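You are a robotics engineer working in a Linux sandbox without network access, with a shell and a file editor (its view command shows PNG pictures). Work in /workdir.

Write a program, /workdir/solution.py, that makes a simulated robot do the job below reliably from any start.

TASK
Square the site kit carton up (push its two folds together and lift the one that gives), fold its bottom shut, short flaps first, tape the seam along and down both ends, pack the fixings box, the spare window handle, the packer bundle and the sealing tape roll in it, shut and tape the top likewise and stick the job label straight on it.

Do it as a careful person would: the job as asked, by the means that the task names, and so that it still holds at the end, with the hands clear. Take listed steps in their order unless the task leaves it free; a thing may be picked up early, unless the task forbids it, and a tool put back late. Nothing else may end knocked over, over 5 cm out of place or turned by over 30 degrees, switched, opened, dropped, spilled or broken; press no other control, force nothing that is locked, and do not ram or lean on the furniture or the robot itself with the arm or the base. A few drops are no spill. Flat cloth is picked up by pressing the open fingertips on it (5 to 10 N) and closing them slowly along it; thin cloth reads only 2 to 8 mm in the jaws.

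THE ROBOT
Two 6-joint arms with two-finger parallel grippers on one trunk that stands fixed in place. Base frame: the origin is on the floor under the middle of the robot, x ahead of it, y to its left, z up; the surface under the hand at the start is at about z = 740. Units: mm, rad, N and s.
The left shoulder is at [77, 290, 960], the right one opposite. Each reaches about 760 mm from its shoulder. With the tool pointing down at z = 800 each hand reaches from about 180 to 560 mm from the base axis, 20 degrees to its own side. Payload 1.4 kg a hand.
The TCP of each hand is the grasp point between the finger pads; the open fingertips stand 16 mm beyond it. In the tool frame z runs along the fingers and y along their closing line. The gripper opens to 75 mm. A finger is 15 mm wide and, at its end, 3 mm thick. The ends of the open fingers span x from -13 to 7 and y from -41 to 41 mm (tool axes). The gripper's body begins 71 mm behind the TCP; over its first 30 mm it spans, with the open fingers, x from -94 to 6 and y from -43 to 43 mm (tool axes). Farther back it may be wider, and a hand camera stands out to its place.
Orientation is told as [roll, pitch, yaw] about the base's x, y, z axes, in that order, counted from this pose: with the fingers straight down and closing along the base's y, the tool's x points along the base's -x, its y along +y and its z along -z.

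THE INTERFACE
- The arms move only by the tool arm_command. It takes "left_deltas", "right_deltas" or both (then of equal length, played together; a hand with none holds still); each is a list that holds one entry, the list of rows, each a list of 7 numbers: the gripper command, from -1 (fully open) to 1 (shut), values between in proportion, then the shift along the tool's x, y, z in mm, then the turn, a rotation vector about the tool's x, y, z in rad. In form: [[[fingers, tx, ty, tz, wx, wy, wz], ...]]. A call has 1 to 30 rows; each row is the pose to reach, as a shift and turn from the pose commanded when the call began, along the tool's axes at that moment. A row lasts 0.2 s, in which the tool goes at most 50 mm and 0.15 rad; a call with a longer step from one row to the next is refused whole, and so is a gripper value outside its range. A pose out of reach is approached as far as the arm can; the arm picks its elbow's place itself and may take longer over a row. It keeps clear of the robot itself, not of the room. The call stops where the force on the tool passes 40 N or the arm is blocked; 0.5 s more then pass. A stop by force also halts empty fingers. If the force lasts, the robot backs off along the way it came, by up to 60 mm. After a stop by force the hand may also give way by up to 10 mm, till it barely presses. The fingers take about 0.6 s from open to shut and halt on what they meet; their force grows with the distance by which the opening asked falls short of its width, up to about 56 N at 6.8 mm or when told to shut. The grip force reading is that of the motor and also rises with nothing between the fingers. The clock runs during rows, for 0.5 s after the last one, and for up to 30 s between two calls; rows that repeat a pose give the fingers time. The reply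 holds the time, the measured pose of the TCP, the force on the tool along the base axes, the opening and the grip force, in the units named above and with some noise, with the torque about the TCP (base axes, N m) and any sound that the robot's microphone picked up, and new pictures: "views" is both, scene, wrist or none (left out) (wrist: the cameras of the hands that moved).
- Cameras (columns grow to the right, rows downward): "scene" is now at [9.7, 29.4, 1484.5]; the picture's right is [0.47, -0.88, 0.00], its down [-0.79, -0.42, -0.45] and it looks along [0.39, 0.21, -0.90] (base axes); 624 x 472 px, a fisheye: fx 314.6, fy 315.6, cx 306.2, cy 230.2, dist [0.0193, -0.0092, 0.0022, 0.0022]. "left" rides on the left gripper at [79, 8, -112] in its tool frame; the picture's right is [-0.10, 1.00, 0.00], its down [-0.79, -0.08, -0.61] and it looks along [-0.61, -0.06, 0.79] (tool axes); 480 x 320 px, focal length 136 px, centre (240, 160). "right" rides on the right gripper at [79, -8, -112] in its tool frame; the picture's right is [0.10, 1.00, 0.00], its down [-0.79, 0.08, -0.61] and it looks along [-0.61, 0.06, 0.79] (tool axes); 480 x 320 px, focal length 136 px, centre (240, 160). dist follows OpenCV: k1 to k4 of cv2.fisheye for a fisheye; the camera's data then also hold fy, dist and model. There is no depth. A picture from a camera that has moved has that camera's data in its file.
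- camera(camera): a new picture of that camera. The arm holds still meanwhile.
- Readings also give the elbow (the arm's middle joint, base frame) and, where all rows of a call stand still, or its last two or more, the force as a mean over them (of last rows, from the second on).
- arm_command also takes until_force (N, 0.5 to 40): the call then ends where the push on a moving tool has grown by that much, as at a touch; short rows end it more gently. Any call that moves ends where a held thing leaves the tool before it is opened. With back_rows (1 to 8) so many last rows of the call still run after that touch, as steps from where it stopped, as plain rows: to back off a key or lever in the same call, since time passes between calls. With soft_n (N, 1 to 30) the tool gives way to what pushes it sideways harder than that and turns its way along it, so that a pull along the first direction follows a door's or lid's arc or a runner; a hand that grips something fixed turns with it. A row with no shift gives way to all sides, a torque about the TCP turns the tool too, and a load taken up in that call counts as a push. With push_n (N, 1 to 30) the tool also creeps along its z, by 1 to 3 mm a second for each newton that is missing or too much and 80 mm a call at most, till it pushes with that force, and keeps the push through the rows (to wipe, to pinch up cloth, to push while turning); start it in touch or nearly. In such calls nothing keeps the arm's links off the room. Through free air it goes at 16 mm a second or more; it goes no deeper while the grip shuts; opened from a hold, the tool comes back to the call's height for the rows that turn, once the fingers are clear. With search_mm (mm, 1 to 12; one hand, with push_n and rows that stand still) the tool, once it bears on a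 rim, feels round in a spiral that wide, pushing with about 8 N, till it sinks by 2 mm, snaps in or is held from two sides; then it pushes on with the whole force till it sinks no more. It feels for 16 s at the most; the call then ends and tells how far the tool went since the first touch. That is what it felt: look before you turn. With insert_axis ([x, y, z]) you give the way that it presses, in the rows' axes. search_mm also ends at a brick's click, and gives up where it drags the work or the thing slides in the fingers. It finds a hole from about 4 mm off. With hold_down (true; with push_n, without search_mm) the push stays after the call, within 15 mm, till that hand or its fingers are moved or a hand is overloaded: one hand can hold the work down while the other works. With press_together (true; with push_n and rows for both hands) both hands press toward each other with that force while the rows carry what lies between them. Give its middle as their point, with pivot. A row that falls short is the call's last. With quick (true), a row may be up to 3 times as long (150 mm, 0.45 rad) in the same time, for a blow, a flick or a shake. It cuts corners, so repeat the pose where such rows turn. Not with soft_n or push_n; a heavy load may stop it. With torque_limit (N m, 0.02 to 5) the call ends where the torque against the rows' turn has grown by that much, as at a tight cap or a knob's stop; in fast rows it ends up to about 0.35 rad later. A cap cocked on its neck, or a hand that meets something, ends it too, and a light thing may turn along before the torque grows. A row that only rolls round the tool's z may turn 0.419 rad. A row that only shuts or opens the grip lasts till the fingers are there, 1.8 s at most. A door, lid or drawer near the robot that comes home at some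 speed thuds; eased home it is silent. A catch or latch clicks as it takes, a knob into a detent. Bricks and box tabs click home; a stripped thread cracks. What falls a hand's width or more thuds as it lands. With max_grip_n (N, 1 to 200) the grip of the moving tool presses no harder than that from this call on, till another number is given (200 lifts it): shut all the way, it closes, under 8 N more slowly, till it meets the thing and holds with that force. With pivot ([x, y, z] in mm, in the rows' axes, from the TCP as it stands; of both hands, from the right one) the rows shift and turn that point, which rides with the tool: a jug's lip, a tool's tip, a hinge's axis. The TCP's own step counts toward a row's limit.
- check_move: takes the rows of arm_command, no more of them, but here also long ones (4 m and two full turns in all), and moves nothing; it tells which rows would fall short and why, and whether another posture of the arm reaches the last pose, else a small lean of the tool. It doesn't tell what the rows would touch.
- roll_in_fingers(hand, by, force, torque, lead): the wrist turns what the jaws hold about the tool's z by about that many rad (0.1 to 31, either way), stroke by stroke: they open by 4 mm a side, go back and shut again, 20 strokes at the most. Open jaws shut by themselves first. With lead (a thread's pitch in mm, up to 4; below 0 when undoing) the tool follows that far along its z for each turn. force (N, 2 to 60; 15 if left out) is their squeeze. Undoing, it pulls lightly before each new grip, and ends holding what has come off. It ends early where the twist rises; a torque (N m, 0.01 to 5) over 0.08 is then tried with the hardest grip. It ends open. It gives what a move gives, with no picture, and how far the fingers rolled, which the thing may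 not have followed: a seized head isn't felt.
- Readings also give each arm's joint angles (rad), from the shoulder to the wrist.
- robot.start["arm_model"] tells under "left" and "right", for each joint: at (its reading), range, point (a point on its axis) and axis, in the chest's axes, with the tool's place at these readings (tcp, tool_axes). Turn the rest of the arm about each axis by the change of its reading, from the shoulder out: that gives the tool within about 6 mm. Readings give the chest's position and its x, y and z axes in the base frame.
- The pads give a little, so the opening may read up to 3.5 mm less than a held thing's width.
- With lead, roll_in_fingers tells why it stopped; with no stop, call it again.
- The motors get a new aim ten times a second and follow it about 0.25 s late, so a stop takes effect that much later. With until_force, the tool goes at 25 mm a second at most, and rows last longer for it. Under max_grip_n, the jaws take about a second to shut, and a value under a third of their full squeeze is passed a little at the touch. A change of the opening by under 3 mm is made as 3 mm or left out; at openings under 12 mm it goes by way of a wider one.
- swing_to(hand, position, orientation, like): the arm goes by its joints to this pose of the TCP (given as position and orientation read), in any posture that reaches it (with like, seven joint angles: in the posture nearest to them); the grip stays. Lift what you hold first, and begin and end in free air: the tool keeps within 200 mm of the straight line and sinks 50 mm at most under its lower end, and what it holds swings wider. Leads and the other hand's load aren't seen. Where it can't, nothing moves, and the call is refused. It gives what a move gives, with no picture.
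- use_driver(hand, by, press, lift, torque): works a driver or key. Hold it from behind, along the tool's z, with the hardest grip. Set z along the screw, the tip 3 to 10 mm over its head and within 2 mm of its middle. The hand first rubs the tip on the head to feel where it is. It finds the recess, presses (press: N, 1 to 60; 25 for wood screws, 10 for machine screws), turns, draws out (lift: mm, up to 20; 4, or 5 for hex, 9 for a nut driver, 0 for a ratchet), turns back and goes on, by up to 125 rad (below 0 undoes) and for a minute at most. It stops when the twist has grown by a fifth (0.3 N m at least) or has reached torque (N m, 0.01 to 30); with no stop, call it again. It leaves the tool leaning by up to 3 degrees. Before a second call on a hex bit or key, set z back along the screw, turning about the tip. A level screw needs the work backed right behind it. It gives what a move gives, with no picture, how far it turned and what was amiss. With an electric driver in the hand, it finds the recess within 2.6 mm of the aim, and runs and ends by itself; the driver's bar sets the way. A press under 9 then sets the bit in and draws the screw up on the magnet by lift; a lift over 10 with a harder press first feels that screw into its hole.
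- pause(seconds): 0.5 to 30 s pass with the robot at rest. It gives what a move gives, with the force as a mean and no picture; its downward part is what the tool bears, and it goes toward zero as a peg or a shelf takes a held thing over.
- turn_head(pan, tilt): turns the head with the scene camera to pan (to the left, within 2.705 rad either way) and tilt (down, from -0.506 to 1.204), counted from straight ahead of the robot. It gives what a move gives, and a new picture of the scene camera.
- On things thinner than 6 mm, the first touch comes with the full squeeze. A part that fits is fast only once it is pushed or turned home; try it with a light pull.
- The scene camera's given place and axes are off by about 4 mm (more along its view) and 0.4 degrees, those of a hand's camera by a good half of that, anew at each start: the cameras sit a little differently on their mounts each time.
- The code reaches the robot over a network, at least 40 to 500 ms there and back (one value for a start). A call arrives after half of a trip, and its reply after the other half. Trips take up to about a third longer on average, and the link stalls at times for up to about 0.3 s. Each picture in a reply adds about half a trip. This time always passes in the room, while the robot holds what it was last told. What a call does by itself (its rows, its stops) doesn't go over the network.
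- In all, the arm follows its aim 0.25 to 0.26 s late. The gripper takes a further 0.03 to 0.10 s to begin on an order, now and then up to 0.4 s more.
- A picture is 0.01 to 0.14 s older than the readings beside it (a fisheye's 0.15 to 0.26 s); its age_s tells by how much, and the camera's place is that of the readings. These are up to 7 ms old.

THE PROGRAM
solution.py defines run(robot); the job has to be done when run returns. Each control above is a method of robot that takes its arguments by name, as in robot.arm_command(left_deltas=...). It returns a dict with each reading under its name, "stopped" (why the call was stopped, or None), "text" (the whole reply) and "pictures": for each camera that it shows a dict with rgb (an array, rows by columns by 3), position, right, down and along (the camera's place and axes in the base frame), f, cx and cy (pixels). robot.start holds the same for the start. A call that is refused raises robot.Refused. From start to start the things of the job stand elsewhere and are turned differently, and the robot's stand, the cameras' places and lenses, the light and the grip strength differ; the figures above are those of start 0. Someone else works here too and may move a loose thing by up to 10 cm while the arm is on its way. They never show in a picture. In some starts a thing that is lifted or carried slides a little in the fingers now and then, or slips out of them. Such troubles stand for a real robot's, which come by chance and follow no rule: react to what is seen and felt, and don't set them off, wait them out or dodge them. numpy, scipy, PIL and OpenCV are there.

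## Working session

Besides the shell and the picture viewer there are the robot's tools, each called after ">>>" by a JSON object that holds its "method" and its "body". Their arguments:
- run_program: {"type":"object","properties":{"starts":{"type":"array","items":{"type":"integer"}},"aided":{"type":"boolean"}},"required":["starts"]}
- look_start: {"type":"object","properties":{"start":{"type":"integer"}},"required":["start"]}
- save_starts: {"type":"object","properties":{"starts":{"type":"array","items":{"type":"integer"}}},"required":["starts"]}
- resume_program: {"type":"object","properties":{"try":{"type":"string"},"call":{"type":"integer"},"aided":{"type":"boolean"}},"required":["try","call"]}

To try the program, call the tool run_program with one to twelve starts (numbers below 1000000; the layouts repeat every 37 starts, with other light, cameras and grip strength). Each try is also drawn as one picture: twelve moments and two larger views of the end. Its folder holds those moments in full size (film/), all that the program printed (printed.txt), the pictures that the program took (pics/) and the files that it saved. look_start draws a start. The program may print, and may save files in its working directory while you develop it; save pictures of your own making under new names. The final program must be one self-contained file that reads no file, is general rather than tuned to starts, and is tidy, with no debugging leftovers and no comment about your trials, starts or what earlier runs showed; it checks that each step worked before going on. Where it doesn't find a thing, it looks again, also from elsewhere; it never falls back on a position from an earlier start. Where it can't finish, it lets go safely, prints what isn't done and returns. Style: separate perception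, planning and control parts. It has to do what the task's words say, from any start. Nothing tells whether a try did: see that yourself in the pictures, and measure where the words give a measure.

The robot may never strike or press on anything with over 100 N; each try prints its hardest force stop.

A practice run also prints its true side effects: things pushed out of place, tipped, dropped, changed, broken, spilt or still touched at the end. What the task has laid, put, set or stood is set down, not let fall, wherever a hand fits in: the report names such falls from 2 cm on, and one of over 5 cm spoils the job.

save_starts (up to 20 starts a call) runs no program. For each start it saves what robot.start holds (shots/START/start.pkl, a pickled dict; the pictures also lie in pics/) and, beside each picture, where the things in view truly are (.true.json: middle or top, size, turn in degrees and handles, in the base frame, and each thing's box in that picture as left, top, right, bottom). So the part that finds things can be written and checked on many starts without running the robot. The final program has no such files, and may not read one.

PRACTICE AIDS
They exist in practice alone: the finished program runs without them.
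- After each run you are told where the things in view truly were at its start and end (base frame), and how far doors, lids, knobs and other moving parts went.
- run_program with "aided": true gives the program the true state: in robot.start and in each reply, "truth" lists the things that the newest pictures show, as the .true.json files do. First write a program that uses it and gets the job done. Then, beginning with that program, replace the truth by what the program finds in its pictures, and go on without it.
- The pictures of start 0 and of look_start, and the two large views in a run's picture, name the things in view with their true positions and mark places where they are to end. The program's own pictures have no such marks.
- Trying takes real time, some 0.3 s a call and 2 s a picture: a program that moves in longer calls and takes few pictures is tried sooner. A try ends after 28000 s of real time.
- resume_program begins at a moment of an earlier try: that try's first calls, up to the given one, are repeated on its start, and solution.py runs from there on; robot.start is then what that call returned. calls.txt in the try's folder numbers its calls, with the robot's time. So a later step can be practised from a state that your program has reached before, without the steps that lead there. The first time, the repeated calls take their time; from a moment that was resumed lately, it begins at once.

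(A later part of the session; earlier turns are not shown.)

```bash
cd /workdir && sed -n 215,375p prog/45_moves.py; sed -n 135,460p prog/50_plan.py
```

```text
def beside_seam(carton, up=0.0, down=0.0):
    return touching(rim(carton), (0, 52, CARD + up), leaning(10, -50), Y, -down * UP)


# Taping: the gun's roller runs up the far end, along the seam and down the near end.

ROLLER, ROLLER_RADIUS = np.array([141.5, -50.5, 29.0]), 12.0
FAR_TAIL = 67.0  # how far below its run along the seam the roller begins
TAPING_GRASP = Pose(np.array([-55.0, -16.5, 26.0]), tool_axes(leaning(15, 0), -Y))


def with_roller(carton, place, slope, force=NO_FORCE):
    """The roller's middle at a place in the rim's frame, the handle at a slope above the seam."""
    nose = np.array([cos(slope), 0, -sin(slope)])
    gun = np.array([nose, cross(-Y, nose), -Y]).T
    tool = compose(Pose(np.array(place, float) - gun @ ROLLER, gun), TAPING_GRASP)
    return Aim(compose(rim(carton), tool), rim(carton).R @ force, point(rim(carton), *place))


def seam_slope(x):
    return float(np.interp(x, (-55, 78), (43, 84)))


# Picking things up. For each: its width, where it may be gripped along it, the middle of its
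# section there, how far the fingertips stay above its base, how far the jaws may lean, the hardest
# grip that it takes, and its weight.

Grip = namedtuple("Grip", "width xs y z above lean force weight")
GRIPS = {FIXINGS: Grip(50.0, (0, -18, 18, -36, 36), 0.0, 16.0, 7.0, 16.0, 20.0, 1.5),
         HANDLE: Grip(13.0, (18, 36, 52), -7.0, 9.0, 3.0, 24.0, 45.0, 1.5),
         BUNDLE: Grip(29.0, (0, -18, 18, -34, 34), 0.0, 12.0, 7.0, 18.0, 25.0, 0.6),
         ROLL: Grip(54.0, (0,), 0.0, 10.0, 6.0, 0.0, 18.0, 0.4),
         GUN: Grip(23.0, (-62,), -16.5, 29.0, 10.0, 45.0, 200.0, 5.3),
         PLATE_UP: Grip(23.0, (-72,), 16.5, 27.0, 8.0, 0.0, 200.0, 5.3)}
ONTO_ITS_EDGE = Pose(61 * UP, about_x(80))  # how the gun is set down if it has lain plate up
HOVER = 60.0
HEADROOM = 55.0  # over the open carton, for a carried thing that has swung down in the jaws


def lean_of(pose):
    """The sine of the angle between the jaws' closing line and the level."""
    return abs(pose.R[2, 1])


def is_slid(kind, grasp):
    """The gun would swing in a leaning grip, so then it stays on the bench."""
    return kind is GUN and lean_of(grasp) > 0.1


def jaws_for(kind, grasp):
    return min(GRIPS[kind].width + 22 + 30 * lean_of(grasp), WIDE_OPEN)


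def above(pose, height):
    """Over a pose. Low down, leaning jaws back off so that what lies between them stays clear.
    High up, a tool that points straight down is pitched out to spare the wrist."""
    if height <= HOVER:
        way = UP - pose.R[2, 1] * pose.R[:, 1]
        aside = way[:2] / max(way[2], math.hypot(*way[:2]) / 1.5)
        return Pose(pose.p + height * np.array([*aside, 1.0]), pose.R)
    pitch = np.interp(height, (HOVER, 150), (0, 16)) if abs(pose.R[2, 0]) < 0.1 else 0
    return Pose(pose.p + height * UP, pose.R @ about_y(-pitch))


def out_from_under(pose):
    """The way out for jaws that lie one above the other: what they let go sinks onto the lower one."""
    under = Aim(raised(pose, -24))
    return [under, under.shifted(-70 * pose.R[:, 2])]


def lofted(hand, pose):
    """Higher by the headroom, and pitched farther out."""
    across = heading(bearing(pose.p - shoulder(hand)) + 90)
    return Pose(pose.p + HEADROOM * UP, rotation(-0.25 * across) @ pose.R)


@functools.cache
def grasps(kind, loose=False):
    """Poses of the tool in a thing's frame, the most upright and central first. Loose ones
    reach farther, but the thing may shift as the jaws close."""
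    grip, found = GRIPS[kind], []
    tilts = (0, -15, 15, -30, 30, -45, 45, -60, 60) if loose else (0, -9, 9, -18, 18, -28, 28, -40, 40)
    leans = np.linspace(-grip.lean, grip.lean, 2 * math.ceil(grip.lean / 12) + 1) if loose else (0,)
    for tilt, lean in sorted(itertools.product(tilts, leans), key=lambda pair: abs(pair[0]) + 3 * abs(pair[1])):
        for x, turn in itertools.product(grip.xs, (0, 180)):
            R = about_x(lean) @ about_y(tilt) @ about_z(turn) @ TOOL_DOWN
            tips = np.array([(edge, side * (grip.width / 2 + 5), 16) for edge in (-13, 7) for side in (-1, 1)])
            z = grip.above - (tips @ R[2]).min()
            found.append(Pose(np.array([x, grip.y - (z - grip.z) * sin(lean) / cos(lean), z]), R))
    other_parts = Thing(kind, Spot(0, 0, 0)).boxes()[1:] if kind in GUN_POSES else []
    return [grasp for grasp in found
            if gap_to_boxes(carried_by(raised(grasp, TABLE), hand_balls(45.0)), other_parts) > -7]


# What lies in the carton has to stay below or between the swings of the short flaps. For each
# thing: places along the carton, the place across it, the height above its floor, and the step
# across that takes it away from what it is likeliest to catch on.

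FLOOR = 2 * CARD + 0.5
Berth = namedtuple("Berth", "xs across height aside")
BERTHS = {FIXINGS: Berth((0,), -32, 0, 3), HANDLE: Berth((-25, -16), 22, 0, 5),
          BUNDLE: Berth((40, 46), 46, 0, -3), ROLL: Berth((0, 8, -8), -22, 32, 4)}


def berths(carton, kind):
    """Frames for setting a thing down, tipped so that the gripper leans away from the flap."""
    xs, across, height, _ = BERTHS[kind]
    return [compose(carton.frame, Pose(np.array([x, across, FLOOR + height + GRIPS[kind].width / 2 * sin(lean)]),
                                       about_x(math.copysign(lean, across))))
            for lean in ((0,) if kind is HANDLE else (8, 12, 16)) for x in xs]


# Dragging: shut fingertips press on a thing, pitched away from the shoulder, and slide it.

Press = namedtuple("Press", "hand place pitch roll")


def pressing_on(press, spot, up=0.0, down=0.0):
    place = point(pose_of(spot), *press.place) + up * UP
    out = heading(bearing(place - shoulder(press.hand)))
    return touching(BASE, place, sin(press.pitch) * out - cos(press.pitch) * UP, press.roll * out, -down * UP)


def press_places(thing, spot):
    """Where hands may press on a thing: both on the lying carton, so that it can be turned."""
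    if thing.kind in GUN_POSES:
        roll = thing.kind.build()[1].points
        x, y, _ = roll.mean(0) + 18 * Y * (thing.kind is PLATE_UP)
        return [{hand: (x, y, roll[:, 2].max())} for hand in ("right", "left")]
    if thing.kind is not LYING:
        grip, top = GRIPS[thing.kind], max(points[:, 2].max() for _, points in thing.kind.build())
        return [{hand: (x, grip.y, top)} for hand in SIDE for x in grip.xs]
    if not is_flat(thing):
        middle = np.mean(folds(thing.angles[0])[1::2], axis=0) + CARD * UP
        return [{hand: middle - SIDE[hand] * half * X for hand in SIDE} for half in (85, 65)]
    yaw, middle = (thing.spot.yaw + spot.yaw) / 2, np.array([WIDTH / 2, 0, 2 * CARD])
    return [{hand: np.clip(middle + SIDE[hand] * half * heading(90 - yaw + skew) - nearer * heading(-yaw),
                           (-95, -105, 0), (245, 105, 9)) for hand in SIDE}
            for half, nearer, skew in ((125, 0, 0), (150, 20, 0), (165, 40, 10), (165, 40, 25), (125, 40, -20))]


# Labelling: one hand pinches the label's free end and lays it, the other presses it on.

Pinch = namedtuple("Pinch", "hand turn roll place")
LABEL_PEEL = ((0, 0, 10), (0, 16, 10), (7, 46, 10), (7, 96, 10))  # along, up, tilt
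LABEL_LAY = ((9, 80, 5), (9, 45, 5), (6, 30, 12), (2, 16, 20), (0, 8, 26))


def label_frame(feeder):
    return pose_of(feeder.spot, TABLE + FEEDER_HEIGHT)


# On either long flap, half way along it, and either way round, in the rim's frame.
LABEL_PLACES = [Pose(np.array([0, y, CARD]), about_z(yaw)) for y in (33, -33) for yaw in (0, 180)]


def pinching(pinch, frame, x, up, tilt, back=0.0):
    """The jaws above and below the free end of a label that would lie in that frame."""
    along = cos(tilt) * heading(pinch.turn) - sin(tilt) * UP
    place = np.array([x - LABEL_LENGTH / 2 - 4, -22 * sin(pinch.turn), up]) - back * along
    return touching(frame, place, along, pinch.roll * UP, contact=np.zeros(3))
def joined(*parts):
    return {hand: [aim for paths in parts for aim in paths.get(hand, ())] for hand in SIDE}


def carried(thing, grasp):
    """The balls of a thing as they ride on a tool that holds it."""
    return carried_by(seen_from(grasp, BASE), thing.moved(Spot(0, 0, 0)).balls() - (0, 0, TABLE, 0))


def balance_point(kind, grasp):
    """Where a thing's weight acts, in the axes of a tool that holds it."""
    return seen_from(grasp, Pose(np.array([15.0 * (kind in GUN_POSES), 0, 15]), np.eye(3))).p


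def droop_under_gun(pose):
    return droop("right", inverse("right", pose), GRIPS[GUN].weight, balance_point(GUN, TAPING_GRASP))


def squared(lying):
    """The carton as it is expected to lie once it is squared."""
    slid = point(lying.frame, -SQUARING_SLIDE * is_flat(lying), 0, 0)
    return Thing(LYING, Spot(*slid[:2], lying.spot.yaw), (90.0,))


def squaring_paths(flat):
    def aim(hand, angle):
        return opening_up(hand, flat.frame, FLAT_FOLDS[hand] - 15 * SIDE[hand] * X * (angle == 0), angle)
    return both(aim, (0, 30, 60, 100, 143, 106, 112, 119, 127))


def hold_path(hand, hold):
    return ([swinging(hand, hold, share) for share in (0.7, 0, 0.5, 1, 0.3)]
            + [beside(hand, hold), beside(hand, hold, True)])


def fit_hold(hold, boxes):
    """The hold with the pitch that suits each hand best."""
    def merits(hand):
        return lambda pitch: [merit({hand: hold_path(hand, hold._replace(pitches={hand: pitch}))},
                                    boxes, room=15)]

    pitches = {}
    for hand in SIDE:
        tried = (45, 30, 60, 15, 75) if hold.sweep else (65, 50, 80, 35, 95, 20, 110)
        pitches[hand] = choose(tried, merits(hand))
        if pitches[hand].option is None:
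            return Choice(0.0, None)
    return Choice(min(choice.merit for choice in pitches.values()),
                  hold._replace(pitches={hand: choice.option for hand, choice in pitches.items()}))


def fit_flap_hold(carton, spot, boxes, drawn=False):
    def merits(hold):
        aims = [by_the_flap(hold, share) for share in (0, 1, 0.35, 0.65, 0.15, 0.5, 0.85)]
        yield 2 * merit({"left": aims + [by_the_flap(hold, 0, 55), by_the_flap(hold, 1, 60)]}, boxes)

    ways = [(1, slant) for slant in (0, 8, 16, 24, 30)] if carton.kind is LYING else [(1, 0), (-1, 0)]
    return choose((FlapHold(carton, spot, side, turn, slant, drawn) for side, slant in ways
                   for turn in (30, 15, 42, 0, 52)), merits)


def short_flap_paths(carton):
    return both(lambda hand, angle: on_short_flap(hand, carton, angle, gap=20 * (angle == 0)),
                (0, 70, OVERBEND[carton.kind]))


def long_flap_paths(carton):
    return joined(both(lambda hand, angle: on_long_flap(hand, carton, angle, gap=25 * (angle < 30)), (20, 50, 90)),
                  {"left": [astride_seam(carton, 70), astride_seam(carton), beside_seam(carton)]})


def taping_paths(carton):
    end, top = TO_END + ROLLER_RADIUS, CARD + ROLLER_RADIUS
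    return {"right": [with_roller(carton, (x, 0, z), slope) for x, z, slope in (
        (end + 25, top + 15, 85), (end + 25, top - FAR_TAIL, 88), (78, top, 84), (0, top, 60),
        (-55, top, 43), (-end - 20, top, 43), (-end, top - 60, 43), (-end, top - 60, 62))]}


def slope_at_side(carton):
    """The slope at which the gun can be set against the carton's right side, or None."""
    def merits(slope):
        yield merit({"right": [with_roller(carton, (80, -TO_SIDE - ROLLER[2] - gap, z), slope)
                               for gap, z in ((30, 45), (25, -25), (0, -25))]}) - 0.5

    return choose((85, 75, 65, 50), merits, 0.5).option


def label_paths(pinch, feeder):
    frame = label_frame(feeder)
    return {pinch.hand: [pinching(pinch, frame, *LABEL_PEEL[0], back=50)]
            + [pinching(pinch, frame, *way) for way in LABEL_PEEL[::3]]}


def laying_paths(pinch, carton):
    target, other = compose(rim(carton), pinch.place), OTHER[pinch.hand]
    return {pinch.hand: [pinching(pinch, target, *LABEL_LAY[0]), pinching(pinch, target, *LABEL_LAY[-1]),
                         pinching(pinch, target, *LABEL_LAY[-1], back=55)],
            other: [on_label(other, carton, target, x, 40) for x in (48, -48)]}


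Transfer = namedtuple("Transfer", "hand thing grasp target")
Drag = namedtuple("Drag", "presses thing spot")
Shift = namedtuple("Shift", "hold landed")
ACROSS, ASLANT = Spot(410, -20, -90), Spot(400, -20, -60)  # for the first flaps, and on the way there
ALONG = Spot(435, -40, -19)  # for the other flaps and for the tape
GUN_YARD = Spot(400, -450, 10)  # where the right arm handles the gun with ease
SQUARING_SLIDE = 42.0  # how far the left fold gives way while the right one is lifted
OVER_FLAPS = TABLE + TO_SHUT_FACE + TO_FLAP_EDGES + 20


def grip_paths(hand, frame, grasp, height):
    pose = compose(frame, grasp)
    return {hand: [Aim(above(pose, height * share)) for share in (0, 1, 1 / 3, 2 / 3)]}


def packing_merits(carton):
    for kind in CONTENTS:
        hand, walls = hand_balls(GRIPS[kind].width + 6), open_walls(carton)
        yield choose(itertools.product(grasps(kind), berths(carton, kind)), lambda way: [
            merit(grip_paths("left", way[1], way[0], OVER_FLAPS - way[1].p[2]), walls, hand, 7)]).merit


def crowds(neighbour, thing):
    """Whether it will lie where the fingers have to go when the thing is picked up."""
    if thing.kind not in GRIPS or thing.kind is ROLL and neighbour.kind in CONTENTS:
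        return False
    grip = GRIPS[thing.kind]
    middle, half = np.array([grip.xs[0], grip.y, 0.0]), np.array([30, grip.width / 2 + 24, 1])
    return any(gap_on_bench(block(thing.frame, middle - half, middle + half), box) <= 0 for box in neighbour.boxes())


def alike(thing):
    """The thing, turned in each way that it looks the same."""
    step = {ROUND: 20, EITHER_END: 180}.get(thing.kind.yaws, 360)
    return [thing.moved(thing.spot._replace(yaw=thing.spot.yaw + turn)) for turn in range(0, 360, step)]


class Planner:
    """Chooses places, holds and grasps among the things as they were last seen."""

    def __init__(self, bench, things, shunned=()):
        self.bench, self.things, self.shunned = bench, things, shunned
        self.front, self.left = bench.spot.x - BENCH_DEPTH / 2, bench.spot.y + BENCH_WIDTH / 2

    def boxes(self, *but):
        return boxes_of(thing for name, thing in self.things.items() if name not in but)

    def obstacles(self, *but):
        """What the arms must keep clear of. The label comes off at a touch, so it counts as larger."""
        label = self.things[FEEDER.name].boxes()[-1]
        return self.boxes(*but) + [label._replace(half=label.half + 8)]

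    def around(self, *but):
        return self.obstacles(*but) + bench_top(8)

    def grid(self, xs, ys, yaws, first):
        spots = [Spot(*spot) for spot in itertools.product(xs, ys, yaws)]
        return sorted(spots, key=lambda spot: apart(spot, first) + 2 * abs(spot.yaw - first.yaw))

    def standing_room(self, thing, room=30.0, inside=95.0):
        """Merit of a place: well within the bench's edge and clear of the other things."""
        own = thing.boxes()
        gaps = [gap_on_bench(a, b) for a in own for b in self.boxes(thing.kind.name)
                if apart(a.centre, b.centre) < math.hypot(*a.half[:2]) + math.hypot(*b.half[:2]) + 2 * room]
        if thing.kind in CONTENTS:
            footing = 1 - overhang(self.bench, np.vstack([corners(box) for box in own])).max() / 10
        else:
            footing = ramp(-overhang(self.bench, np.mean([box.centre for box in own], axis=0)), 40, inside)
        return min(footing, min(gaps, default=2 * room) / room)

    def free_to_slide(self, thing, spot):
        way = [thing.moved(between(thing.spot, spot, share)) for share in np.linspace(0, 1, 5)]
        start, *later = (self.standing_room(step, 10) for step in way)
        return min(later) >= min(start, 0.5) - 0.1

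    def transfer(self, thing, targets, options, walls=None, hands=tuple(SIDE)):
        """How to take a thing, with one of some grasps, to one of some frames."""
        def placing(target):
            yield merit(grip_paths(hand, target, grasp, OVER_FLAPS - target.p[2] if walls else 45), there, narrow, 7)
            if thing.kind is PLATE_UP:
                yield merit({hand: out_from_under(compose(target, grasp))}, there, narrow, 7)
            if is_slid(thing.kind, grasp):
                way = [pose_of(between(thing.spot, spot_of(target), share)) for share in np.linspace(0, 1, 9)]
                yield merit({hand: [Aim(compose(frame, grasp)) for frame in way]}, around, narrow, 7)
                yield math.inf if self.free_to_slide(thing, spot_of(target)) else 0.0

        around = self.around(thing.kind.name)
        there = walls + self.around(thing.kind.name, "carton") if walls else around
        best, narrow = Choice(0.0, None), hand_balls(GRIPS[thing.kind].width + 6)
        for grasp, hand in itertools.product(options, hands):
            wide = hand_balls(jaws_for(thing.kind, grasp) - 2)
            pick = choose(alike(thing), lambda turned: [
                merit(grip_paths(hand, turned.frame, grasp, HOVER), around, wide, 8)])
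            if pick.merit > best.merit:
                place = choose(targets, placing)
                if min(pick.merit, place.merit) > best.merit:
                    best = Choice(min(pick.merit, place.merit),
                                  Transfer(hand, pick.option, grasp, place.option))
            if best.merit >= 0.85:
                break
        return best

    def free_places(self, thing, spots, room=14.0):
        others = [other for other in self.things.values() if other.kind is not thing.kind]
        return (parked for parked in map(thing.moved, spots) if self.standing_room(parked, room) >= 1
                and not any(crowds(parked, other) or crowds(other, parked) for other in others))

    def parking(self, thing, spots, suits=lambda parked: True, count=60, room=14.0):
        """A transfer to one of the first few spots that are free and that suit."""
        places = itertools.islice(filter(suits, self.free_places(thing, spots, room)), count)
        return self.transfer(thing, [parked.frame for parked in places], grasps(thing.kind, True))

    def facing_left_arm(self, xs, ys, turn=0.0):
        return [Spot(x, y, bearing((x, y, 0) - shoulder("left")) / 2 + turn) for y in ys for x in xs]

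    def store(self, thing):
        """Spots to the left of where the carton is worked on, from the bench's corner outwards.
        The roll, which might roll off, is rather kept away from the edges."""
        def order(spot):
            near_edge = max(overhang(self.bench, pose_of(spot).p) + 75, 0)
            return 0.6 * spot.x - spot.y + 4 * near_edge * (thing.kind is ROLL)

        spots = self.facing_left_arm(range(int(self.front) + 30, 590, 14),
                                     range(min(int(self.left) - 16, 400), 150, -7))
        return sorted((spot for spot in spots if not self.in_the_way(thing.moved(spot), 6)), key=order)

    def storing(self, thing, ahead=()):
        """A transfer into the store that leaves the best places free for some other things."""
        plan = Planner(self.bench, dict(self.things))
        for other in ahead:
            for parked in itertools.islice(plan.free_places(other, self.store(other)), 1):
                plan.things["place of the " + other.kind.name] = parked
        spots = self.store(thing)
        return first_good((planner.parking(thing, spots, count=120, room=room)
                           for planner in ((plan, self) if ahead else (self,)) for room in (14, 6)), 0.3)

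    def in_the_way(self, thing, margin=0.0):
        nearest = min(solid.points[:, 1].min() for solid in thing.solids())
        return nearest < np.clip(self.left - 190, 130, 215) + margin

    def askew(self, thing):
        """How far the handle is turned from the only way round that it can be packed."""
        wanted, = self.facing_left_arm(thing.spot[:1], thing.spot[1:2])
        return wrap(thing.spot.yaw - wanted.yaw) if thing.kind is HANDLE else 0.0

    def clearing(self):
        """The next transfer or drag that makes room for the work, or None if there is none."""
        def away(thing):
            return apart(thing.spot, shoulder("left"))

        def ways():
            yield from (self.storing(thing, strays[:n]) for n, thing in enumerate(strays))
            for thing in (thing for thing in strays if away(thing) > 500 or abs(self.askew(thing)) > 85):
                spots = self.facing_left_arm(range(int(self.front) + 30, 480, 20), range(140, -41, -20),
                                             np.clip(self.askew(thing), -70, 70))
                yield self.parking(thing, spots, count=150)
                for aside in (40, 20, 0, -20, 60, -40) if away(thing) > 450 else ():
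                    yield self.drag(thing, Spot(thing.spot.x - 110, thing.spot.y + aside, thing.spot.yaw))

        items = [self.things[kind.name] for kind in CONTENTS if kind.name in self.things]
        strays = [thing for thing in items
                  if self.in_the_way(thing) or away(thing) > 570 or abs(self.askew(thing)) > 65]
        return first_good(ways(), 0.5).option

    def into_carton(self, thing):
        carton = self.things["carton"]
        return self.transfer(thing, berths(carton, thing.kind), grasps(thing.kind), open_walls(carton), ("left",))

    def packing(self, kind):
        """The transfer of a thing into the carton, or else to where it can be taken better, or None."""
        thing = self.things[kind.name]
        best = self.into_carton(thing)
        if best.merit < 0.35:
            spots = self.facing_left_arm(range(int(self.front) + 30, 500, 30),
                                         range(min(int(self.left) - 25, 400), -120, -20))
            nearer = self.parking(thing, spots, lambda parked: self.into_carton(parked).merit > best.merit + 0.2, 4)
            best = nearer if nearer.option else best
        return best.option

    def to_hand(self, gun):
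        return merit(grip_paths("right", gun.frame, TAPING_GRASP, HOVER), self.around(GUN.name), hand_balls(47), 10)

    def gun_nearer(self):
        """A transfer that turns the gun part of the way round, or else a drag towards the right arm."""
        def ways():
            for yaw in (0, 60, -50, 110, -90) if gun.kind is GUN else ():
                if abs(wrap(yaw - GUN_YARD.yaw)) < abs(wrap(gun.spot.yaw - GUN_YARD.yaw)) - 20:
                    spots = self.grid(range(int(self.front) + 90, 520, 50), range(-600, -349, 50), (yaw,), GUN_YARD)
                    yield self.parking(gun, spots, count=12)
            for far, turn in itertools.product((130, 80), (0, 20, -20, 40, -40, 60, 80)):
                yield self.drag(gun, stepped(gun.spot, bearing(np.subtract(GUN_YARD, gun.spot)) + turn, far))

        gun = self.things[GUN.name]
        return first_good(ways(), 0.5)

    def gun_righted(self):
        """A gun that stands on its edge is pulled over onto its plate. One that lies plate up
        is first stood on its edge."""
        def leaves_room(parked):
            return self.standing_room(Thing(GUN, stepped(parked.spot, parked.spot.yaw - 90, 90))) >= 1

        gun = self.things[GUN.name]
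        if gun.kind in ON_EDGE:
            to_plate = gun.spot.yaw - 90 * np.sign(gun.kind.build()[1].points[0, 1])
            return first_good((self.drag(gun, stepped(gun.spot, to_plate + turn, 80 / cos(turn)))
                               for turn in (0, 20, -20, 40, -40)), 0.5)
        spots = self.grid(range(int(self.front) + 100, 520, 50), range(-560, -359, 50), range(-180, 180, 30), GUN_YARD)
        places = filter(leaves_room, self.free_places(gun, spots, 40))
        return self.transfer(gun, [compose(parked.frame, ONTO_ITS_EDGE) for parked in places],
                             grasps(PLATE_UP, True), hands=("right",))

    def gun_to_hand(self):
        """A transfer that lays the gun so that it can be taken for taping, even if it lands a little off."""
        def suits(gun):
            return all(self.to_hand(gun.moved(Spot(*np.add(gun.spot, off)))) >= 1
                       for off in ((0, 0, 0), (16, -20, 0), (8, -8, 6), (8, -8, -6)))

        spots = [Spot(x, y, bearing((x, y, 0) - shoulder("right")) + turn)
                 for x in range(int(self.front) + 50, 520, 25) for y in range(-700, -359, 25)
                 for turn in (75, 90, 105)]
        spots.sort(key=lambda spot: apart(spot, self.things[GUN.name].spot) + spot.y)
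        return self.parking(self.things[GUN.name], spots, suits, 25)

    def gun_home(self, home):
        """A transfer to the gun's own place, or as little short of it as the arm's reach demands."""
        gun, out = self.things[GUN.name], bearing(pose_of(home).p - shoulder("right"))
```

```bash
cd /workdir && cat prog/65_skills.py
```

```text
class Skills:
    """The motions that touch things. Each begins with the hands at its first aims, in free air."""

    def __init__(self, arms):
        self.arms = arms

    def miss(self, paths):
        """How far the worse hand is from the end of its path."""
        return max(np.linalg.norm(self.arms.reached(hand, path[-1]) - path[-1].point)
                   for hand, path in paths.items())

    def follow(self, paths, step=6.0, stay=0):
        self.arms.move(step, 0.06, stay, **paths)
        note('follow',{h:(self.arms.reached(h,p[-1])-p[-1].point).round().tolist() for h,p in paths.items()})
        return self.miss(paths)

    def holds(self, hand):
        return self.arms.asked[hand] == 0 and self.arms.opening(hand) > 9

    def grip(self, hand, thing, grasp):
        arms, grip, pose = self.arms, GRIPS[thing.kind], compose(thing.frame, grasp)
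        for height, tries in ((50, 1), (43, 1), (36, 1), (22, 1), (10, 1), (0, 2)):
            over = arms.settle(hand, Aim(above(pose, height)), tries, tries - 1.0, step=8)[2] - pose.p[2] - height
            expect(height > 10 or over < 11, f"the fingers land on the {thing.kind.name}")
        arms.fingers(grip.force, **{hand: 0.0})
        note('grip',thing.kind.name,arms.opening(hand),arms.pose(hand).p-pose.p)
        expect(self.holds(hand) and arms.opening(hand) < grip.width + 12 + 10 * lean_of(grasp),
               f"the {thing.kind.name} is not in the jaws")
        arms.load[hand] = Load(grip.weight, balance_point(thing.kind, grasp), carried(thing, grasp))

    def lift(self, hand, height):
        pose = self.arms.pose(hand)
        self.arms.move(6.0, stay=1, **{hand: [Aim(raised(pose, 15))]})
        self.arms.move(12.0, stay=1, **{hand: [Aim(above(pose, height))]})

    def slide(self, hand, thing, grasp, spot):
        """Moves a gripped thing along the bench, which bears half of its weight."""
        arms = self.arms
        arms.load[hand] = arms.load[hand]._replace(weight=arms.load[hand].weight / 2)
        path = [Aim(compose(pose_of(between(thing.spot, spot, share)), grasp)) for share in np.linspace(0, 1, 9)]
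        self.follow({hand: path}, 8, 1)
        arms.settle(hand, path[-1], 6, 4.0, UP)
        arms.load[hand] = NOTHING
        arms.trim[hand] = np.zeros(3)
        arms.move(4.0, stay=1, **{hand: [Aim(arms.pose(hand))]})
        arms.fingers(**{hand: jaws_for(thing.kind, grasp)})
        arms.move(10.0, **{hand: [Aim(above(arms.pose(hand), HOVER))]})

    def lower(self, hand, pose, height):
        """Lowers a held thing to a pose and hands its weight over. Gives how far it stays above."""
        arms, load = self.arms, self.arms.load[hand]
        arms.settle(hand, Aim(above(pose, height)), 3)
        arms.trim[hand][2] = 0.0
        arms.settle(hand, Aim(raised(pose, 12)), 2, step=10, against=UP)
        arms.load[hand] = load._replace(weight=0.0)
        for down in (1, 3, 6):
            over = arms.settle(hand, Aim(pose, -down * UP), 1, step=4)[2] - pose.p[2]
            if over < 3:
                break
        else:
            arms.move(4.0, stay=1, **{hand: [Aim(raised(pose, over))]})
        arms.load[hand] = load
        return over

    def set_down(self, hand, pose, height, aside=(0, 0, 0)):
        """From a height above the pose, and a step aside each time that something is in the way."""
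        arms = self.arms
        for n, leeway in enumerate((14, 14, 44)):
            place = Pose(pose.p + n * np.array(aside), pose.R)
            if self.lower(hand, place, height) < leeway:
                break
            note('caught',arms.pose(hand).p-pose.p)
        else:
            arms.move(10.0, **{hand: [Aim(above(place, height)), Aim(lofted(hand, above(place, height)))]})
            raise Trouble(f"what the {hand} hand holds does not go down")
        note('set',arms.opening(hand),arms.pose(hand).p-pose.p)
        self.let_go(hand, 8 if height > HOVER else 18)
        arms.move(10.0, **{hand: [Aim(above(place, height))]})

    def set_on_edge(self, hand, pose, height):
        self.lower(hand, pose, height)
        self.let_go(hand, WIDE_OPEN)
        under, away = out_from_under(pose)
        self.arms.settle(hand, under, 3, step=4)
        self.follow({hand: [away]})

    def let_go(self, hand, by):
        """Opens the jaws a little, and again if the thing has turned and jams between them."""
        for _ in range(3):
            self.arms.fingers(**{hand: min(self.arms.opening(hand) + by, WIDE_OPEN)})
            if self.arms.squeeze(hand) < 2.5:
                break
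        self.arms.load[hand] = NOTHING

    def drag(self, drag):
        def paths(spots, up=0.0, down=0.0):
            return {press.hand: [pressing_on(press, spot, up, down) for spot in spots] for press in drag.presses}

        start = drag.thing.spot
        down = 11.0 if drag.thing.kind in (GUN, PLATE_UP) else 7.0 if is_flat(drag.thing) else 4.0
        self.follow(paths([start], 6))
        self.follow(paths([start], 0, down), stay=1)
        self.follow(paths([between(start, drag.spot, share) for share in np.linspace(0, 1, 9)], 0, down), 8)
        for _ in range(2):
            for hand, (aim,) in paths([drag.spot]).items():
                self.arms.trim[hand] += np.clip(aim.point - self.arms.reached(hand, aim), -15, 15) * (1, 1, 0)
            self.follow(paths([drag.spot], 0, down), stay=1)
        self.arms.trim = {hand: np.zeros(3) for hand in SIDE}
        self.follow(paths([drag.spot], 0, down))
        self.follow(paths([drag.spot], 40), 10)

    def push_folds_together(self, frame):
        """Gives the places, in the flat carton's frame, where the fingertips meet its folds."""
        def tips():
            return {hand: seen_from(frame, Pose(self.arms.tip(hand), frame.R)).p for hand in SIDE}

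        def at(places, out, push, down):
            return {hand: [at_fold(hand, frame, places[hand] - SIDE[hand] * out * X, push, down)] for hand in SIDE}

        self.follow(at({hand: fold + 2 * UP for hand, fold in FLAT_FOLDS.items()}, 18, 0, 3), 8)
        self.follow(at({hand: FLAT_FOLDS[hand] + tip * UP for hand, tip in tips().items()}, -10, 3, 1.5), 4)
        met = tips()
        note('folds',met)
        expect(abs(met["right"][0] - met["left"][0] - LENGTH - WIDTH - 8) < 22, "the fingertips miss the folds")
        self.follow({hand: [opening_up(hand, frame, met[hand], 0)] for hand in SIDE}, 5)
        return tips()

    def open_up(self, lying):
        """Lifts the fold that gives, and takes it past square because the card springs back.
        Till its new creases give way the carton rises like a plank, and is pushed harder."""
        def through(first, last, harder=0.0):
            self.follow(both(lambda hand, angle: opening_up(hand, frame, starts[hand], angle, harder),
                             np.linspace(first, last, 2 + int(abs(last - first) / 5))), stay=2 * (last < 70))

        def flat():
            note('span',np.linalg.norm(self.arms.tip("right") - self.arms.tip("left")))
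            return np.linalg.norm(self.arms.tip("right") - self.arms.tip("left")) > LENGTH + WIDTH - 22

        frame, angle = lying.frame, lying.angles[0]
        starts = FLAT_FOLDS
        if is_flat(lying):
            starts = self.push_folds_together(frame)
            through(0, 60)
            angle = 60
            for harder in (3, 7, 11, 15, 19):
                if not flat():
                    break
                through(68, 68, harder)
            if flat():
                through(60, 0)
                raise Trouble("the carton stays flat")
        through(angle, 100)
        through(100, 143)
        self.arms.wait(8)
        back = [opening_up("right", frame, starts["right"], angle) for angle in (130, 110, 100)]
        self.follow({"right": back[:2] + [Aim(raised(back[2].pose, 55))]}, 10)

    def reach_flap(self, hand, before, at):
        for aim in (before, at):
            self.arms.settle(hand, Aim(aim.pose), 3)

    def pinch_flap(self, hand):
        self.arms.fingers(25.0, **{hand: 0.0})
        note('pinch',self.arms.opening(hand))
        expect(1 < self.arms.opening(hand) < 15, "the flap is not in the jaws")

    def crease(self, crease, carton, start):
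        def path(angles, down):
            return {crease.hand: [creasing(crease, carton, angle, 0, down) for angle in angles]}

        self.reach_flap(crease.hand, creasing(crease, carton, start, 50), creasing(crease, carton, start))
        self.pinch_flap(crease.hand)
        self.follow(path([start], 6), 4, 1)
        self.follow(path(np.linspace(start, CREASED, 9), 6), 4, 5)
        self.follow(path(np.linspace(CREASED, CREASE_REST, 5), 4), 5)
        self.follow(path([CREASE_REST], 0), 5)
        self.arms.fingers(**{crease.hand: 40.0})
        self.follow({crease.hand: [creasing(crease, carton, CREASE_REST, 60)]}, 8)

    def move_by_the_flap(self, hold):
        """Slanted jaws would break the flap's crease, so they first lift it into line with them."""
        def path(first, last, count):
            shares = np.linspace(first, last, count)
            weights = np.interp(shares, (0.2, 0.3, 0.7, 0.8), (0, CARTON_WEIGHT, CARTON_WEIGHT, 0))
            return {"left": [by_the_flap(hold, share, 0, weight) for share, weight in zip(shares, weights)]}

        arms, in_line = self.arms, 0.0
        self.reach_flap("left", by_the_flap(hold, 0, 50), by_the_flap(hold, 0))
        for lifted in range(7, hold.slant - 8, 7):
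            arms.fingers(25.0, left=10 + 0.7 * (hold.slant + 7 - lifted))
            arms.trim["left"][2] = max(arms.trim["left"][2], 6)
            in_line = np.interp(lifted, 90 - np.array(TIPPED[1]), TIPPED[0])
            arms.settle("left", by_the_flap(hold, in_line), 3, 5.0)
            note('cage',lifted,arms.opening('left'),arms.pose('left').p-by_the_flap(hold,in_line).pose.p)
        self.pinch_flap("left")
        arms.trim["left"] /= 2
        self.follow(path(in_line, 1, 21), 8, 2)
        self.arms.fingers(left=40.0)
        self.follow({"left": [by_the_flap(hold, 1, 60)]}, 8)

    def shift(self, hold):
        """Takes the carton between the fingertips and sets it down where the hold ends."""
        def spread():
            return np.linalg.norm(self.arms.tip("left") - self.arms.tip("right")) - 2 * hold.half

        self.follow(both(lambda hand, force: swinging(hand, hold, 0, force), (0, SQUEEZE)), 5, 1)
        for first, last in ((0, 0.3), (0.3, 0.7), (0.7, 1)):
            note('spread',spread())
            expect(abs(spread()) < 25, "the carton is not between the fingertips")
            self.follow(both(lambda hand, share: swinging(hand, hold, share, SQUEEZE),
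                             np.linspace(first, last, 7)), 8, 2 * (last > 0.5))
        self.follow({hand: [swinging(hand, hold, 1), beside(hand, hold, True)] for hand in SIDE})

    def bend_flaps(self, on_flap, carton, angles, seconds):
        """Takes a pair of flaps through some angles, each hand pushing square on its flap and as
        hard as that needs, and keeps them so while the creases set. Tells whether they went all the way."""
        def reached(hand, angle):
            tip = self.arms.reached(hand, on_flap(hand, carton, angle))
            return min(angle + np.arange(-30, 16),
                       key=lambda tried: np.linalg.norm(on_flap(hand, carton, tried).point - tip))

        pushes, bent, back = dict.fromkeys(SIDE, 2.5), dict.fromkeys(SIDE, angles[0]), []
        for angle in angles:
            for _ in range(6):
                self.follow({hand: [on_flap(hand, carton, angle)._replace(
                    force=on_flap(hand, carton, min(bent[hand], angle), pushes[hand]).force)] for hand in SIDE}, 4, 1)
                for hand in SIDE:
                    bent[hand] = reached(hand, angle)
                    pushes[hand] = np.clip(pushes[hand] + np.clip((angle - bent[hand]) / 7, -1.5, 1.5), 1.5, 10)
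                note('bend',angle,np.array(list(pushes.values())),np.array([angle-bent[h] for h in SIDE]))
                if angle - min(bent.values()) < 6:
                    break
            back.insert(0, angle - 10)
            astray = self.miss(both(lambda hand, angle: on_flap(hand, carton, angle), [angle])) > 24
            if astray:
                break
        else:
            self.arms.wait(seconds)
        self.follow(both(lambda hand, angle: on_flap(hand, carton, angle, gap=18),
                         [angle for angle in back if angle > 0.25 * back[0]] or [0]), 8)
        return not astray

    def hold_shut(self, carton, hold):
        """Gives by how much the fingertips end above or below the shut flaps."""
        self.follow({"left": [hold(carton, 20, 4), hold(carton, 0, 18)]}, stay=1)
        return abs(self.arms.reached("left", hold(carton))[2] - hold(carton).point[2])

    def peel_label(self, pinch, frame):
        """Jaws that meet more than the label have caught the feeder's lip, and take it shorter."""
        arms, hand = self.arms, pinch.hand
        arms.settle(hand, pinching(pinch, frame, *LABEL_PEEL[0], back=35), 3)
        for back in (0, 7, 14):
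            arms.fingers(**{hand: 32.0})
            arms.settle(hand, pinching(pinch, frame, *LABEL_PEEL[0], back=back), 3)
            arms.fingers(**{hand: 0.0})
            note('label pinch',arms.opening(hand))
            if arms.opening(hand) < 1.5:
                return self.follow({hand: [pinching(pinch, frame, *way, back=back) for way in LABEL_PEEL]}, 4)
        raise Trouble("the jaws catch the label's feeder")

    def press_label(self, hand, carton, label, x):
        """From above and in one spot, because wiping would drag the carton."""
        self.follow({hand: [on_label(hand, carton, label, x, 22)]}, 10, 1)
        self.follow({hand: [on_label(hand, carton, label, x, 0, 6)]}, stay=2)

    def let_label_go(self, pinch, target):
        self.arms.fingers(**{pinch.hand: 8.0})
        self.follow({pinch.hand: [pinching(pinch, target, *LABEL_LAY[-1], back=55)]}, 3)


class Taping:
    """Runs the gun's roller over a carton. Where its faces are is felt with the gun itself."""

    END, TOP = TO_END + ROLLER_RADIUS, CARD + ROLLER_RADIUS  # where the roller's middle runs
    PRESS = 7.0
    YIELD = 1.25  # how far the roller reads to be past a wall, in mm for each newton of the push

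    def __init__(self, arms, carton):
        self.arms, self.carton = arms, carton
        self.error, self.sunk = np.zeros(3), 0.0

    def aim(self, x, y, z, slope, force=NO_FORCE):
        return with_roller(self.carton, self.error + (x, y, self.TOP + z), slope, force)

    def go(self, x, z, slope, force=NO_FORCE, y=0.0, tries=1, tethered=False):
        """Gives by how much the roller misses its place, in the carton's axes."""
        aim = self.aim(x, y, z, slope, force)
        here = self.arms.settle("right", aim, tries, 2.0 if tries > 1 else 0.0, tethered=tethered)
        note('tape',np.array([x,y,z,slope]),force,'miss',rim(self.carton).R.T@(here-aim.point),self.arms.reply.get('heard') or '')
        return (here - aim.point) @ rim(self.carton).R

    def feel(self, x, z, slope, way, y=0.0, gap=20.0):
        """Finds the face that the roller should meet at a place, coming along a way."""
        start, R = np.array([x, y, z]) - gap * way, rim(self.carton).R
        self.go(start[0], start[2], slope, y=start[1], tries=3)
        met = self.arms.feel("right", self.aim(*start, slope), R @ way, gap + 25)
        error = (met - self.aim(x, y, z, slope).point) @ R @ way
        note('felt',way,error)
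        self.error += error * way

    def lean(self, x, z, slope, way, forces):
        for force in forces:
            self.go(x, z, slope, force * way)

    def find_carton(self, boxes):
        slope, side = slope_at_side(self.carton), -TO_SIDE - ROLLER[2]
        first = self.aim(80, side - 30, 20, slope) if slope else self.aim(85, 0, 45, 85)
        self.arms.travel("right", first.pose, boxes)
        if slope:
            self.feel(80, -40, slope, Y, side, 25)
            self.error -= 2 * Y
            self.go(80, -40, slope, y=side - 20)
            self.go(80, 30, slope, y=side - 20)
        self.feel(85, 0, 85, -UP)
        self.go(85, 15, 85)
        self.go(self.END + 25, 15, 85)
        self.feel(self.END, -FAR_TAIL, 88, -X, gap=25)

    def rips(self):
        """The roll is heard to rip once for every 20 mm of tape that stick."""
        return self.arms.heard.count("rip")

    def is_cut(self):
        return self.arms.heard.rfind("snap") > self.arms.heard.rfind("rip")

    def up_the_far_end(self):
        self.arms.heard = ""
        for press in (self.PRESS, self.PRESS + 2):
            self.lean(self.END, -FAR_TAIL, 88, -X, (2, 4.5, press))
            for z in (-58, -50, -40, -32, -25, -20):
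                miss = self.go(self.END, z, 88, -press * X)
            self.error[0] += miss[0] + self.YIELD * press
            self.go(self.END, -20, 88, -3 * X)
            if self.rips() >= 3:
                return
            self.go(self.END, -20, 88)
            self.go(self.END + 12, -FAR_TAIL, 88, tries=2)
        raise Trouble("the tape does not take hold")

    def over_the_far_edge(self):
        """The roller has to bear close to the edge, and starts again farther in if it runs off."""
        def bears(x, press):
            ahead, _, up = self.go(x, 0, 85, press * np.array([-0.06, 0, -1]))
            return x + ahead < self.END - 13 and up > -8

        self.go(self.END + 4, 4, 86, tethered=True)
        for x in self.END - np.array([22, 27, 33]):
            self.go(x, 4, 85, tries=4, tethered=True)
            if all(bears(x, press) for press in (2, 4, 5.5, self.PRESS)):
                return self.along_the_seam((36, 50))
            self.arms.trim["right"] = np.zeros(3)
            self.go(self.END + 6, 0, 85, tethered=True)
            self.go(self.END + 6, 14, 85, tethered=True)
        raise Trouble("the roller runs off the carton's edge")

    def along_the_seam(self, distances=(70, 95, 120, 145, 170, 195, 209, 218, 225)):
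        """Gives how far the roller has dropped over the near edge, if it got there early."""
        sunk = []
        for x in self.END - np.array(distances):
            sunk.append(self.go(x, 0, seam_slope(x), -self.PRESS * UP)[2])
            if x < 50 - self.END and sunk[-1] < sunk[-2] - 10:
                self.sunk = sunk[-2]
                return sunk[-2] - sunk[-1]
        self.sunk = sunk[-1]
        return 0.0

    def down_the_near_end(self, dropped):
        """With no more push than the tape needs, or an empty carton would slide away."""
        slope, first = seam_slope(-self.END), -np.clip(dropped, 20, 40)
        self.error[2] += self.sunk
        if not dropped:
            self.lean(self.END - 225, 0, slope, -UP, (3, 0))
            self.go(-self.END - 11, 2, slope)
        self.arms.heard, press, due = "", 5.0, 0
        self.feel(-self.END, first, slope, X)
        self.lean(-self.END, first - 1, slope, X, (1.5, 3))
        for stretch in ((-21,), (-35, -44), (-54, -62)):
            due, hardest = min(due, self.rips()) + 1, press + 3
            for z in np.minimum(stretch, first - 1):
                self.go(-self.END, z, slope, press * X)
            while self.rips() < due and press < hardest:
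                press += 1.0
                self.go(-self.END, z, slope, press * X)

    def cut(self):
        """Tilts the blade into the tape."""
        for slope in range(48, 74, 5):
            self.go(-self.END, -60, slope, 5 * X)
            if self.is_cut():
                break
        self.lean(-self.END, -60, slope, X, (2, 0))
        self.go(-self.END - 30, -50, 50)
        with contextlib.suppress(Trouble):
            self.go(-self.END - 30, -50, 50, y=-70)
        return self.is_cut()
```

```bash
cd /workdir && grep -n "^def \|^class " prog/40_camera.py; sed -n '/^def find(/,/^def has_moved/p' prog/40_camera.py; grep -n "OVERBEND =" prog/*.py; cat prog/95_exp.py; cat prog/90_dev.py
```

```text
5:class Camera:
33:def ramp(value, low, high):
37:def least(*values):
41:def sample(image, pixels):
47:def level_grid(xs, ys, z):
52:class Picture:
110:class Outline:
156:def outward(edges):
160:def within(polygon, points, margin):
165:def find_edges(picture, outline, solids, camera, reach):
191:def fit_outlines(views, guess, spread, reaches):
231:def solids_of(things):
235:def refine(pictures, thing, others, shift=12.0, turn=8.0):
254:def cast(solids, eye, z, origin, size):
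266:def search(picture, thing, others, radius, yaws):
303:def fit_bench(picture):
324:def fit_hand(hand, sightings, things):
343:def slots_favour(picture, flat):
355:def turned_round(lying):
360:def fits(fit):
364:def has_moved(picture, thing, others):
376:def cover(picture, thing):
386:def lid_evidence(picture, thing):
397:def find(picture, guesses, others, radius, any_way=False, turn=40):
417:def tape_share(picture, carton):
428:def find_label(picture, frame):
def find(picture, guesses, others, radius, any_way=False, turn=40):
    """The guess that the picture bears out best, moved by up to a radius and turned, and its support."""
    found = [Choice(0.0, None)]
    for thing in guesses:
        yaws = thing.kind.yaws if any_way else thing.spot.yaw + np.arange(-turn, turn + 1, 8)
        score = 1.0
        for reach in (radius, 40) if radius > 200 else (radius,) if radius else ():
            thing, score = search(picture, thing, others, reach, yaws)
        thing, fit = refine([picture], thing, others)
        if fit.support < 0.85:
            thing, fit = max([(thing, fit), *(refine([picture], guess, others) for guess in skewed(thing))],
                             key=lambda fitted: fitted[1].support)
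        note('find',thing.kind.name,radius,np.array(thing.spot),np.array(thing.angles),score,fit.support,fit.points,lid_evidence(picture,thing))
        if fits(fit) and score > 0.45:
            found.append(Choice(fit.support + 0.12 * lid_evidence(picture, thing), thing))
    enough = max(choice.merit for choice in found) - 0.15
    return max((choice for choice in found if choice.merit >= enough),
               key=lambda choice: cover(picture, choice.option) if choice.option else 0)


def tape_share(picture, carton):
    """The share of the seam, and of the strip down the near end, that has the tape's deeper orange."""
    def share(places):
        rows = np.array([[point(rim(carton), x, y, z) for y in (-10, 10, -48, 48)] for x, z in places])
        rgb = sample(picture.rgb / picture.tint, picture.camera.project(rows))
        paleness = rgb[..., 2] / (rgb[..., 0] + 1e-3)
        return np.mean(paleness[:, :2].max(1) < 0.92 * paleness[:, 2:].mean(1))

    return share((x, CARD) for x in range(-100, 101, 10)), share((-TO_END, z) for z in range(-41, -13, 3))


def find_label(picture, frame):
    """Where a label lies that should lie in a level frame, and how well it fits there."""
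    height = frame.p[2] - TABLE
    kind = rigid("label", EITHER_END, cuboid("white", (-LABEL_LENGTH / 2, LABEL_LENGTH / 2),
                                             (-LABEL_WIDTH / 2, LABEL_WIDTH / 2), (height, height + 0.5)))
    return refine([picture], Thing(kind, spot_of(frame)), [], 15.0, 12.0)


prog/45_moves.py:168:OVERBEND = {UPSIDE_DOWN: 150.0, UPRIGHT: 142.0}  # the short flaps spring back by two fifths of this
TRIES=4
def dev_steps(job): return job.steps()
_follow=Skills.follow
def follow(self,paths,step=6.0,stay=0):
    n=max(len(p) for p in paths.values())
    if SPY.step not in FILM or n<7 or n>15: return _follow(self,paths,step,stay)
    for k in range(0,n,2):
        m=_follow(self,{h:p[min(k,len(p)-1):k+2] for h,p in paths.items()},step,stay if k>=n-2 else 0)
        SPY.job.eyes.take('scene')
    return m
Skills.follow=follow
FILM=[]
_go=Taping.go
def go(self,*a,**k):
    r=_go(self,*a,**k)
    SPY.k=SPY.k+1 if 'k' in vars(SPY) else 1
    if SNAP and SPY.k%SNAP==0: SPY.job.eyes.take('scene')
    return r
Taping.go=go
SNAP=0

_bend=Skills.bend_flaps
def bend(self,on_flap,*a):
    f=self.follow; k=[0]
    def fo(*a,**kw):
        r=f(*a,**kw); k[0]+=1
        if BSNAP and k[0]%BSNAP==0: SPY.job.eyes.take('scene')
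        return r
    self.follow=fo
    try: return _bend(self,on_flap,*a)
    finally: del self.follow
Skills.bend_flaps=bend
BSNAP=0
import pickle, traceback, time
np.set_printoptions(precision=1, suppress=True, linewidth=170)
ALLKINDS={k:v for k,v in list(globals().items()) if isinstance(v,Kind)}
ALLKINDS.update({"EDGE%d"%i:k for i,k in enumerate(ON_EDGE)})
def plain(x):
    if isinstance(x,Kind): return ('#kind',[k for k,v in ALLKINDS.items() if v is x][0])
    if isinstance(x,tuple) and hasattr(x,'_fields'): return ('#nt',type(x).__name__,[plain(v) for v in x])
    if isinstance(x,Camera): return ('#cam',plain(x.pose),x.focal,x.centre,x.distortion)
    if isinstance(x,dict): return {k:plain(v) for k,v in x.items() if k not in ('pictures','robot','arms','eyes','skills','arm_model','text')}
    if isinstance(x,(list,tuple)): return type(x)(plain(v) for v in x)
    return x
def fancy(x):
    if isinstance(x,tuple) and len(x) and isinstance(x[0],str) and x[0][:1]=='#':
        if x[0]=='#kind': return ALLKINDS[x[1]]
        if x[0]=='#cam': return Camera(fancy(x[1]),*x[2:])
        return globals()[x[1]](*[fancy(v) for v in x[2]])
    if isinstance(x,dict): return {k:fancy(v) for k,v in x.items()}
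    if isinstance(x,(list,tuple)): return type(x)(fancy(v) for v in x)
    return x
class Spy:
    def __init__(s,robot): s.r=robot; s.start=robot.start; s.Refused=robot.Refused; s.n=0; s.T={}; s.calls=[]; s.pics=[]; s.notes=[]; s.job=None; s.raw=None
    def __getattr__(s,name):
        def call(**k):
            r=getattr(s.r,name)(**k); s.n+=1; s.raw=r
            for t in r.get('truth') or []: s.T[t['name'].replace('site kit carton ','')]=t
            if 'left_position' in r:
                import sys; f=sys._getframe(1); st=[]
                while f: st.append('%s:%d'%(f.f_code.co_name,f.f_lineno)); f=f.f_back
                s.calls.append(dict(told=s.job and plain(dict(s.job.arms.told)),n=s.n,name=name,stack=st[:8],reply=plain({a:b for a,b in r.items() if a!='truth'})))
            return r
        return call
SPY=None
def note(*a):
    SPY.notes.append('#%d '%SPY.n+' '.join('%.2f'%x if isinstance(x,float) else str(x) for x in a))
def say(*a): note(*a); print(SPY.notes[-1])
_take=Eyes.take
def take(self,name):
    p,g=_take(self,name); j=SPY.job
    flush()
    SPY.pics.append(dict(n=SPY.n,cam=name,png=cv2.imencode('.png',np.asarray(SPY.raw['pictures'][name]['rgb'],np.uint8),[cv2.IMWRITE_PNG_COMPRESSION,1])[1],picture=p,given=plain(g),things=plain(j.things),bench=plain(j.bench),truth=SPY.raw.get('truth'),step=SPY.step,q={h:self.arms.joints(h) for h in SIDE},read=plain({h:self.arms.read(h) for h in SIDE}),cal=plain(self.arms.calibration)))
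    return p,g
Eyes.take=take
def state(job): return plain(dict(job=vars(job),A=vars(job.arms),E=vars(job.eyes),n=SPY.n,T=SPY.T))
def flush():
    while SPY.pics:
        e=SPY.pics.pop()
        with open('pics.bin','ab') as f: pickle.dump(dict(e,picture=None,camera=plain(e['picture'].camera),balls=e['picture'].arms,tint=e['picture'].tint),f)
def dump():
    flush(); pickle.dump(dict(calls=SPY.calls,notes=SPY.notes),open('log.pkl','wb')); open('notes.txt','w').write('\n'.join(SPY.notes)+'\n')
def run(robot):
    global SPY
    SPY=Spy(robot); job=SPY.job=Job(SPY); at=None; SPY.step=''
    if RESUME:
        d=fancy(pickle.loads(RESUME)); vars(job).update(d['job']); vars(job.arms).update(d['A']); vars(job.eyes).update(d['E']); SPY.n=d['n']; SPY.T=d['T']; at=d['at']; job.eyes.bench=job.bench
    try:
        for k,(name,step) in enumerate(dev_steps(job)):
            if at is not None and k<=at: continue
            SPY.step=name; t0=time.process_time(); job.attempt(step,TRIES); note('== %d %s'%(k,name),'cpu',time.process_time()-t0,'clock',job.arms.reply['clock'])
            try: pickle.dump(dict(state(job),at=k),open('ck_%d.pkl'%k,'wb'))
            except Exception as e: say('no checkpoint',repr(e))
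            if STOP is not None and k>=STOP: break
        say('ended after',k,name)
    except Exception as e:
        say('FAILED in',k,name,repr(e)); note(traceback.format_exc()); print(traceback.format_exc().splitlines()[-3])
    finally: dump()
```

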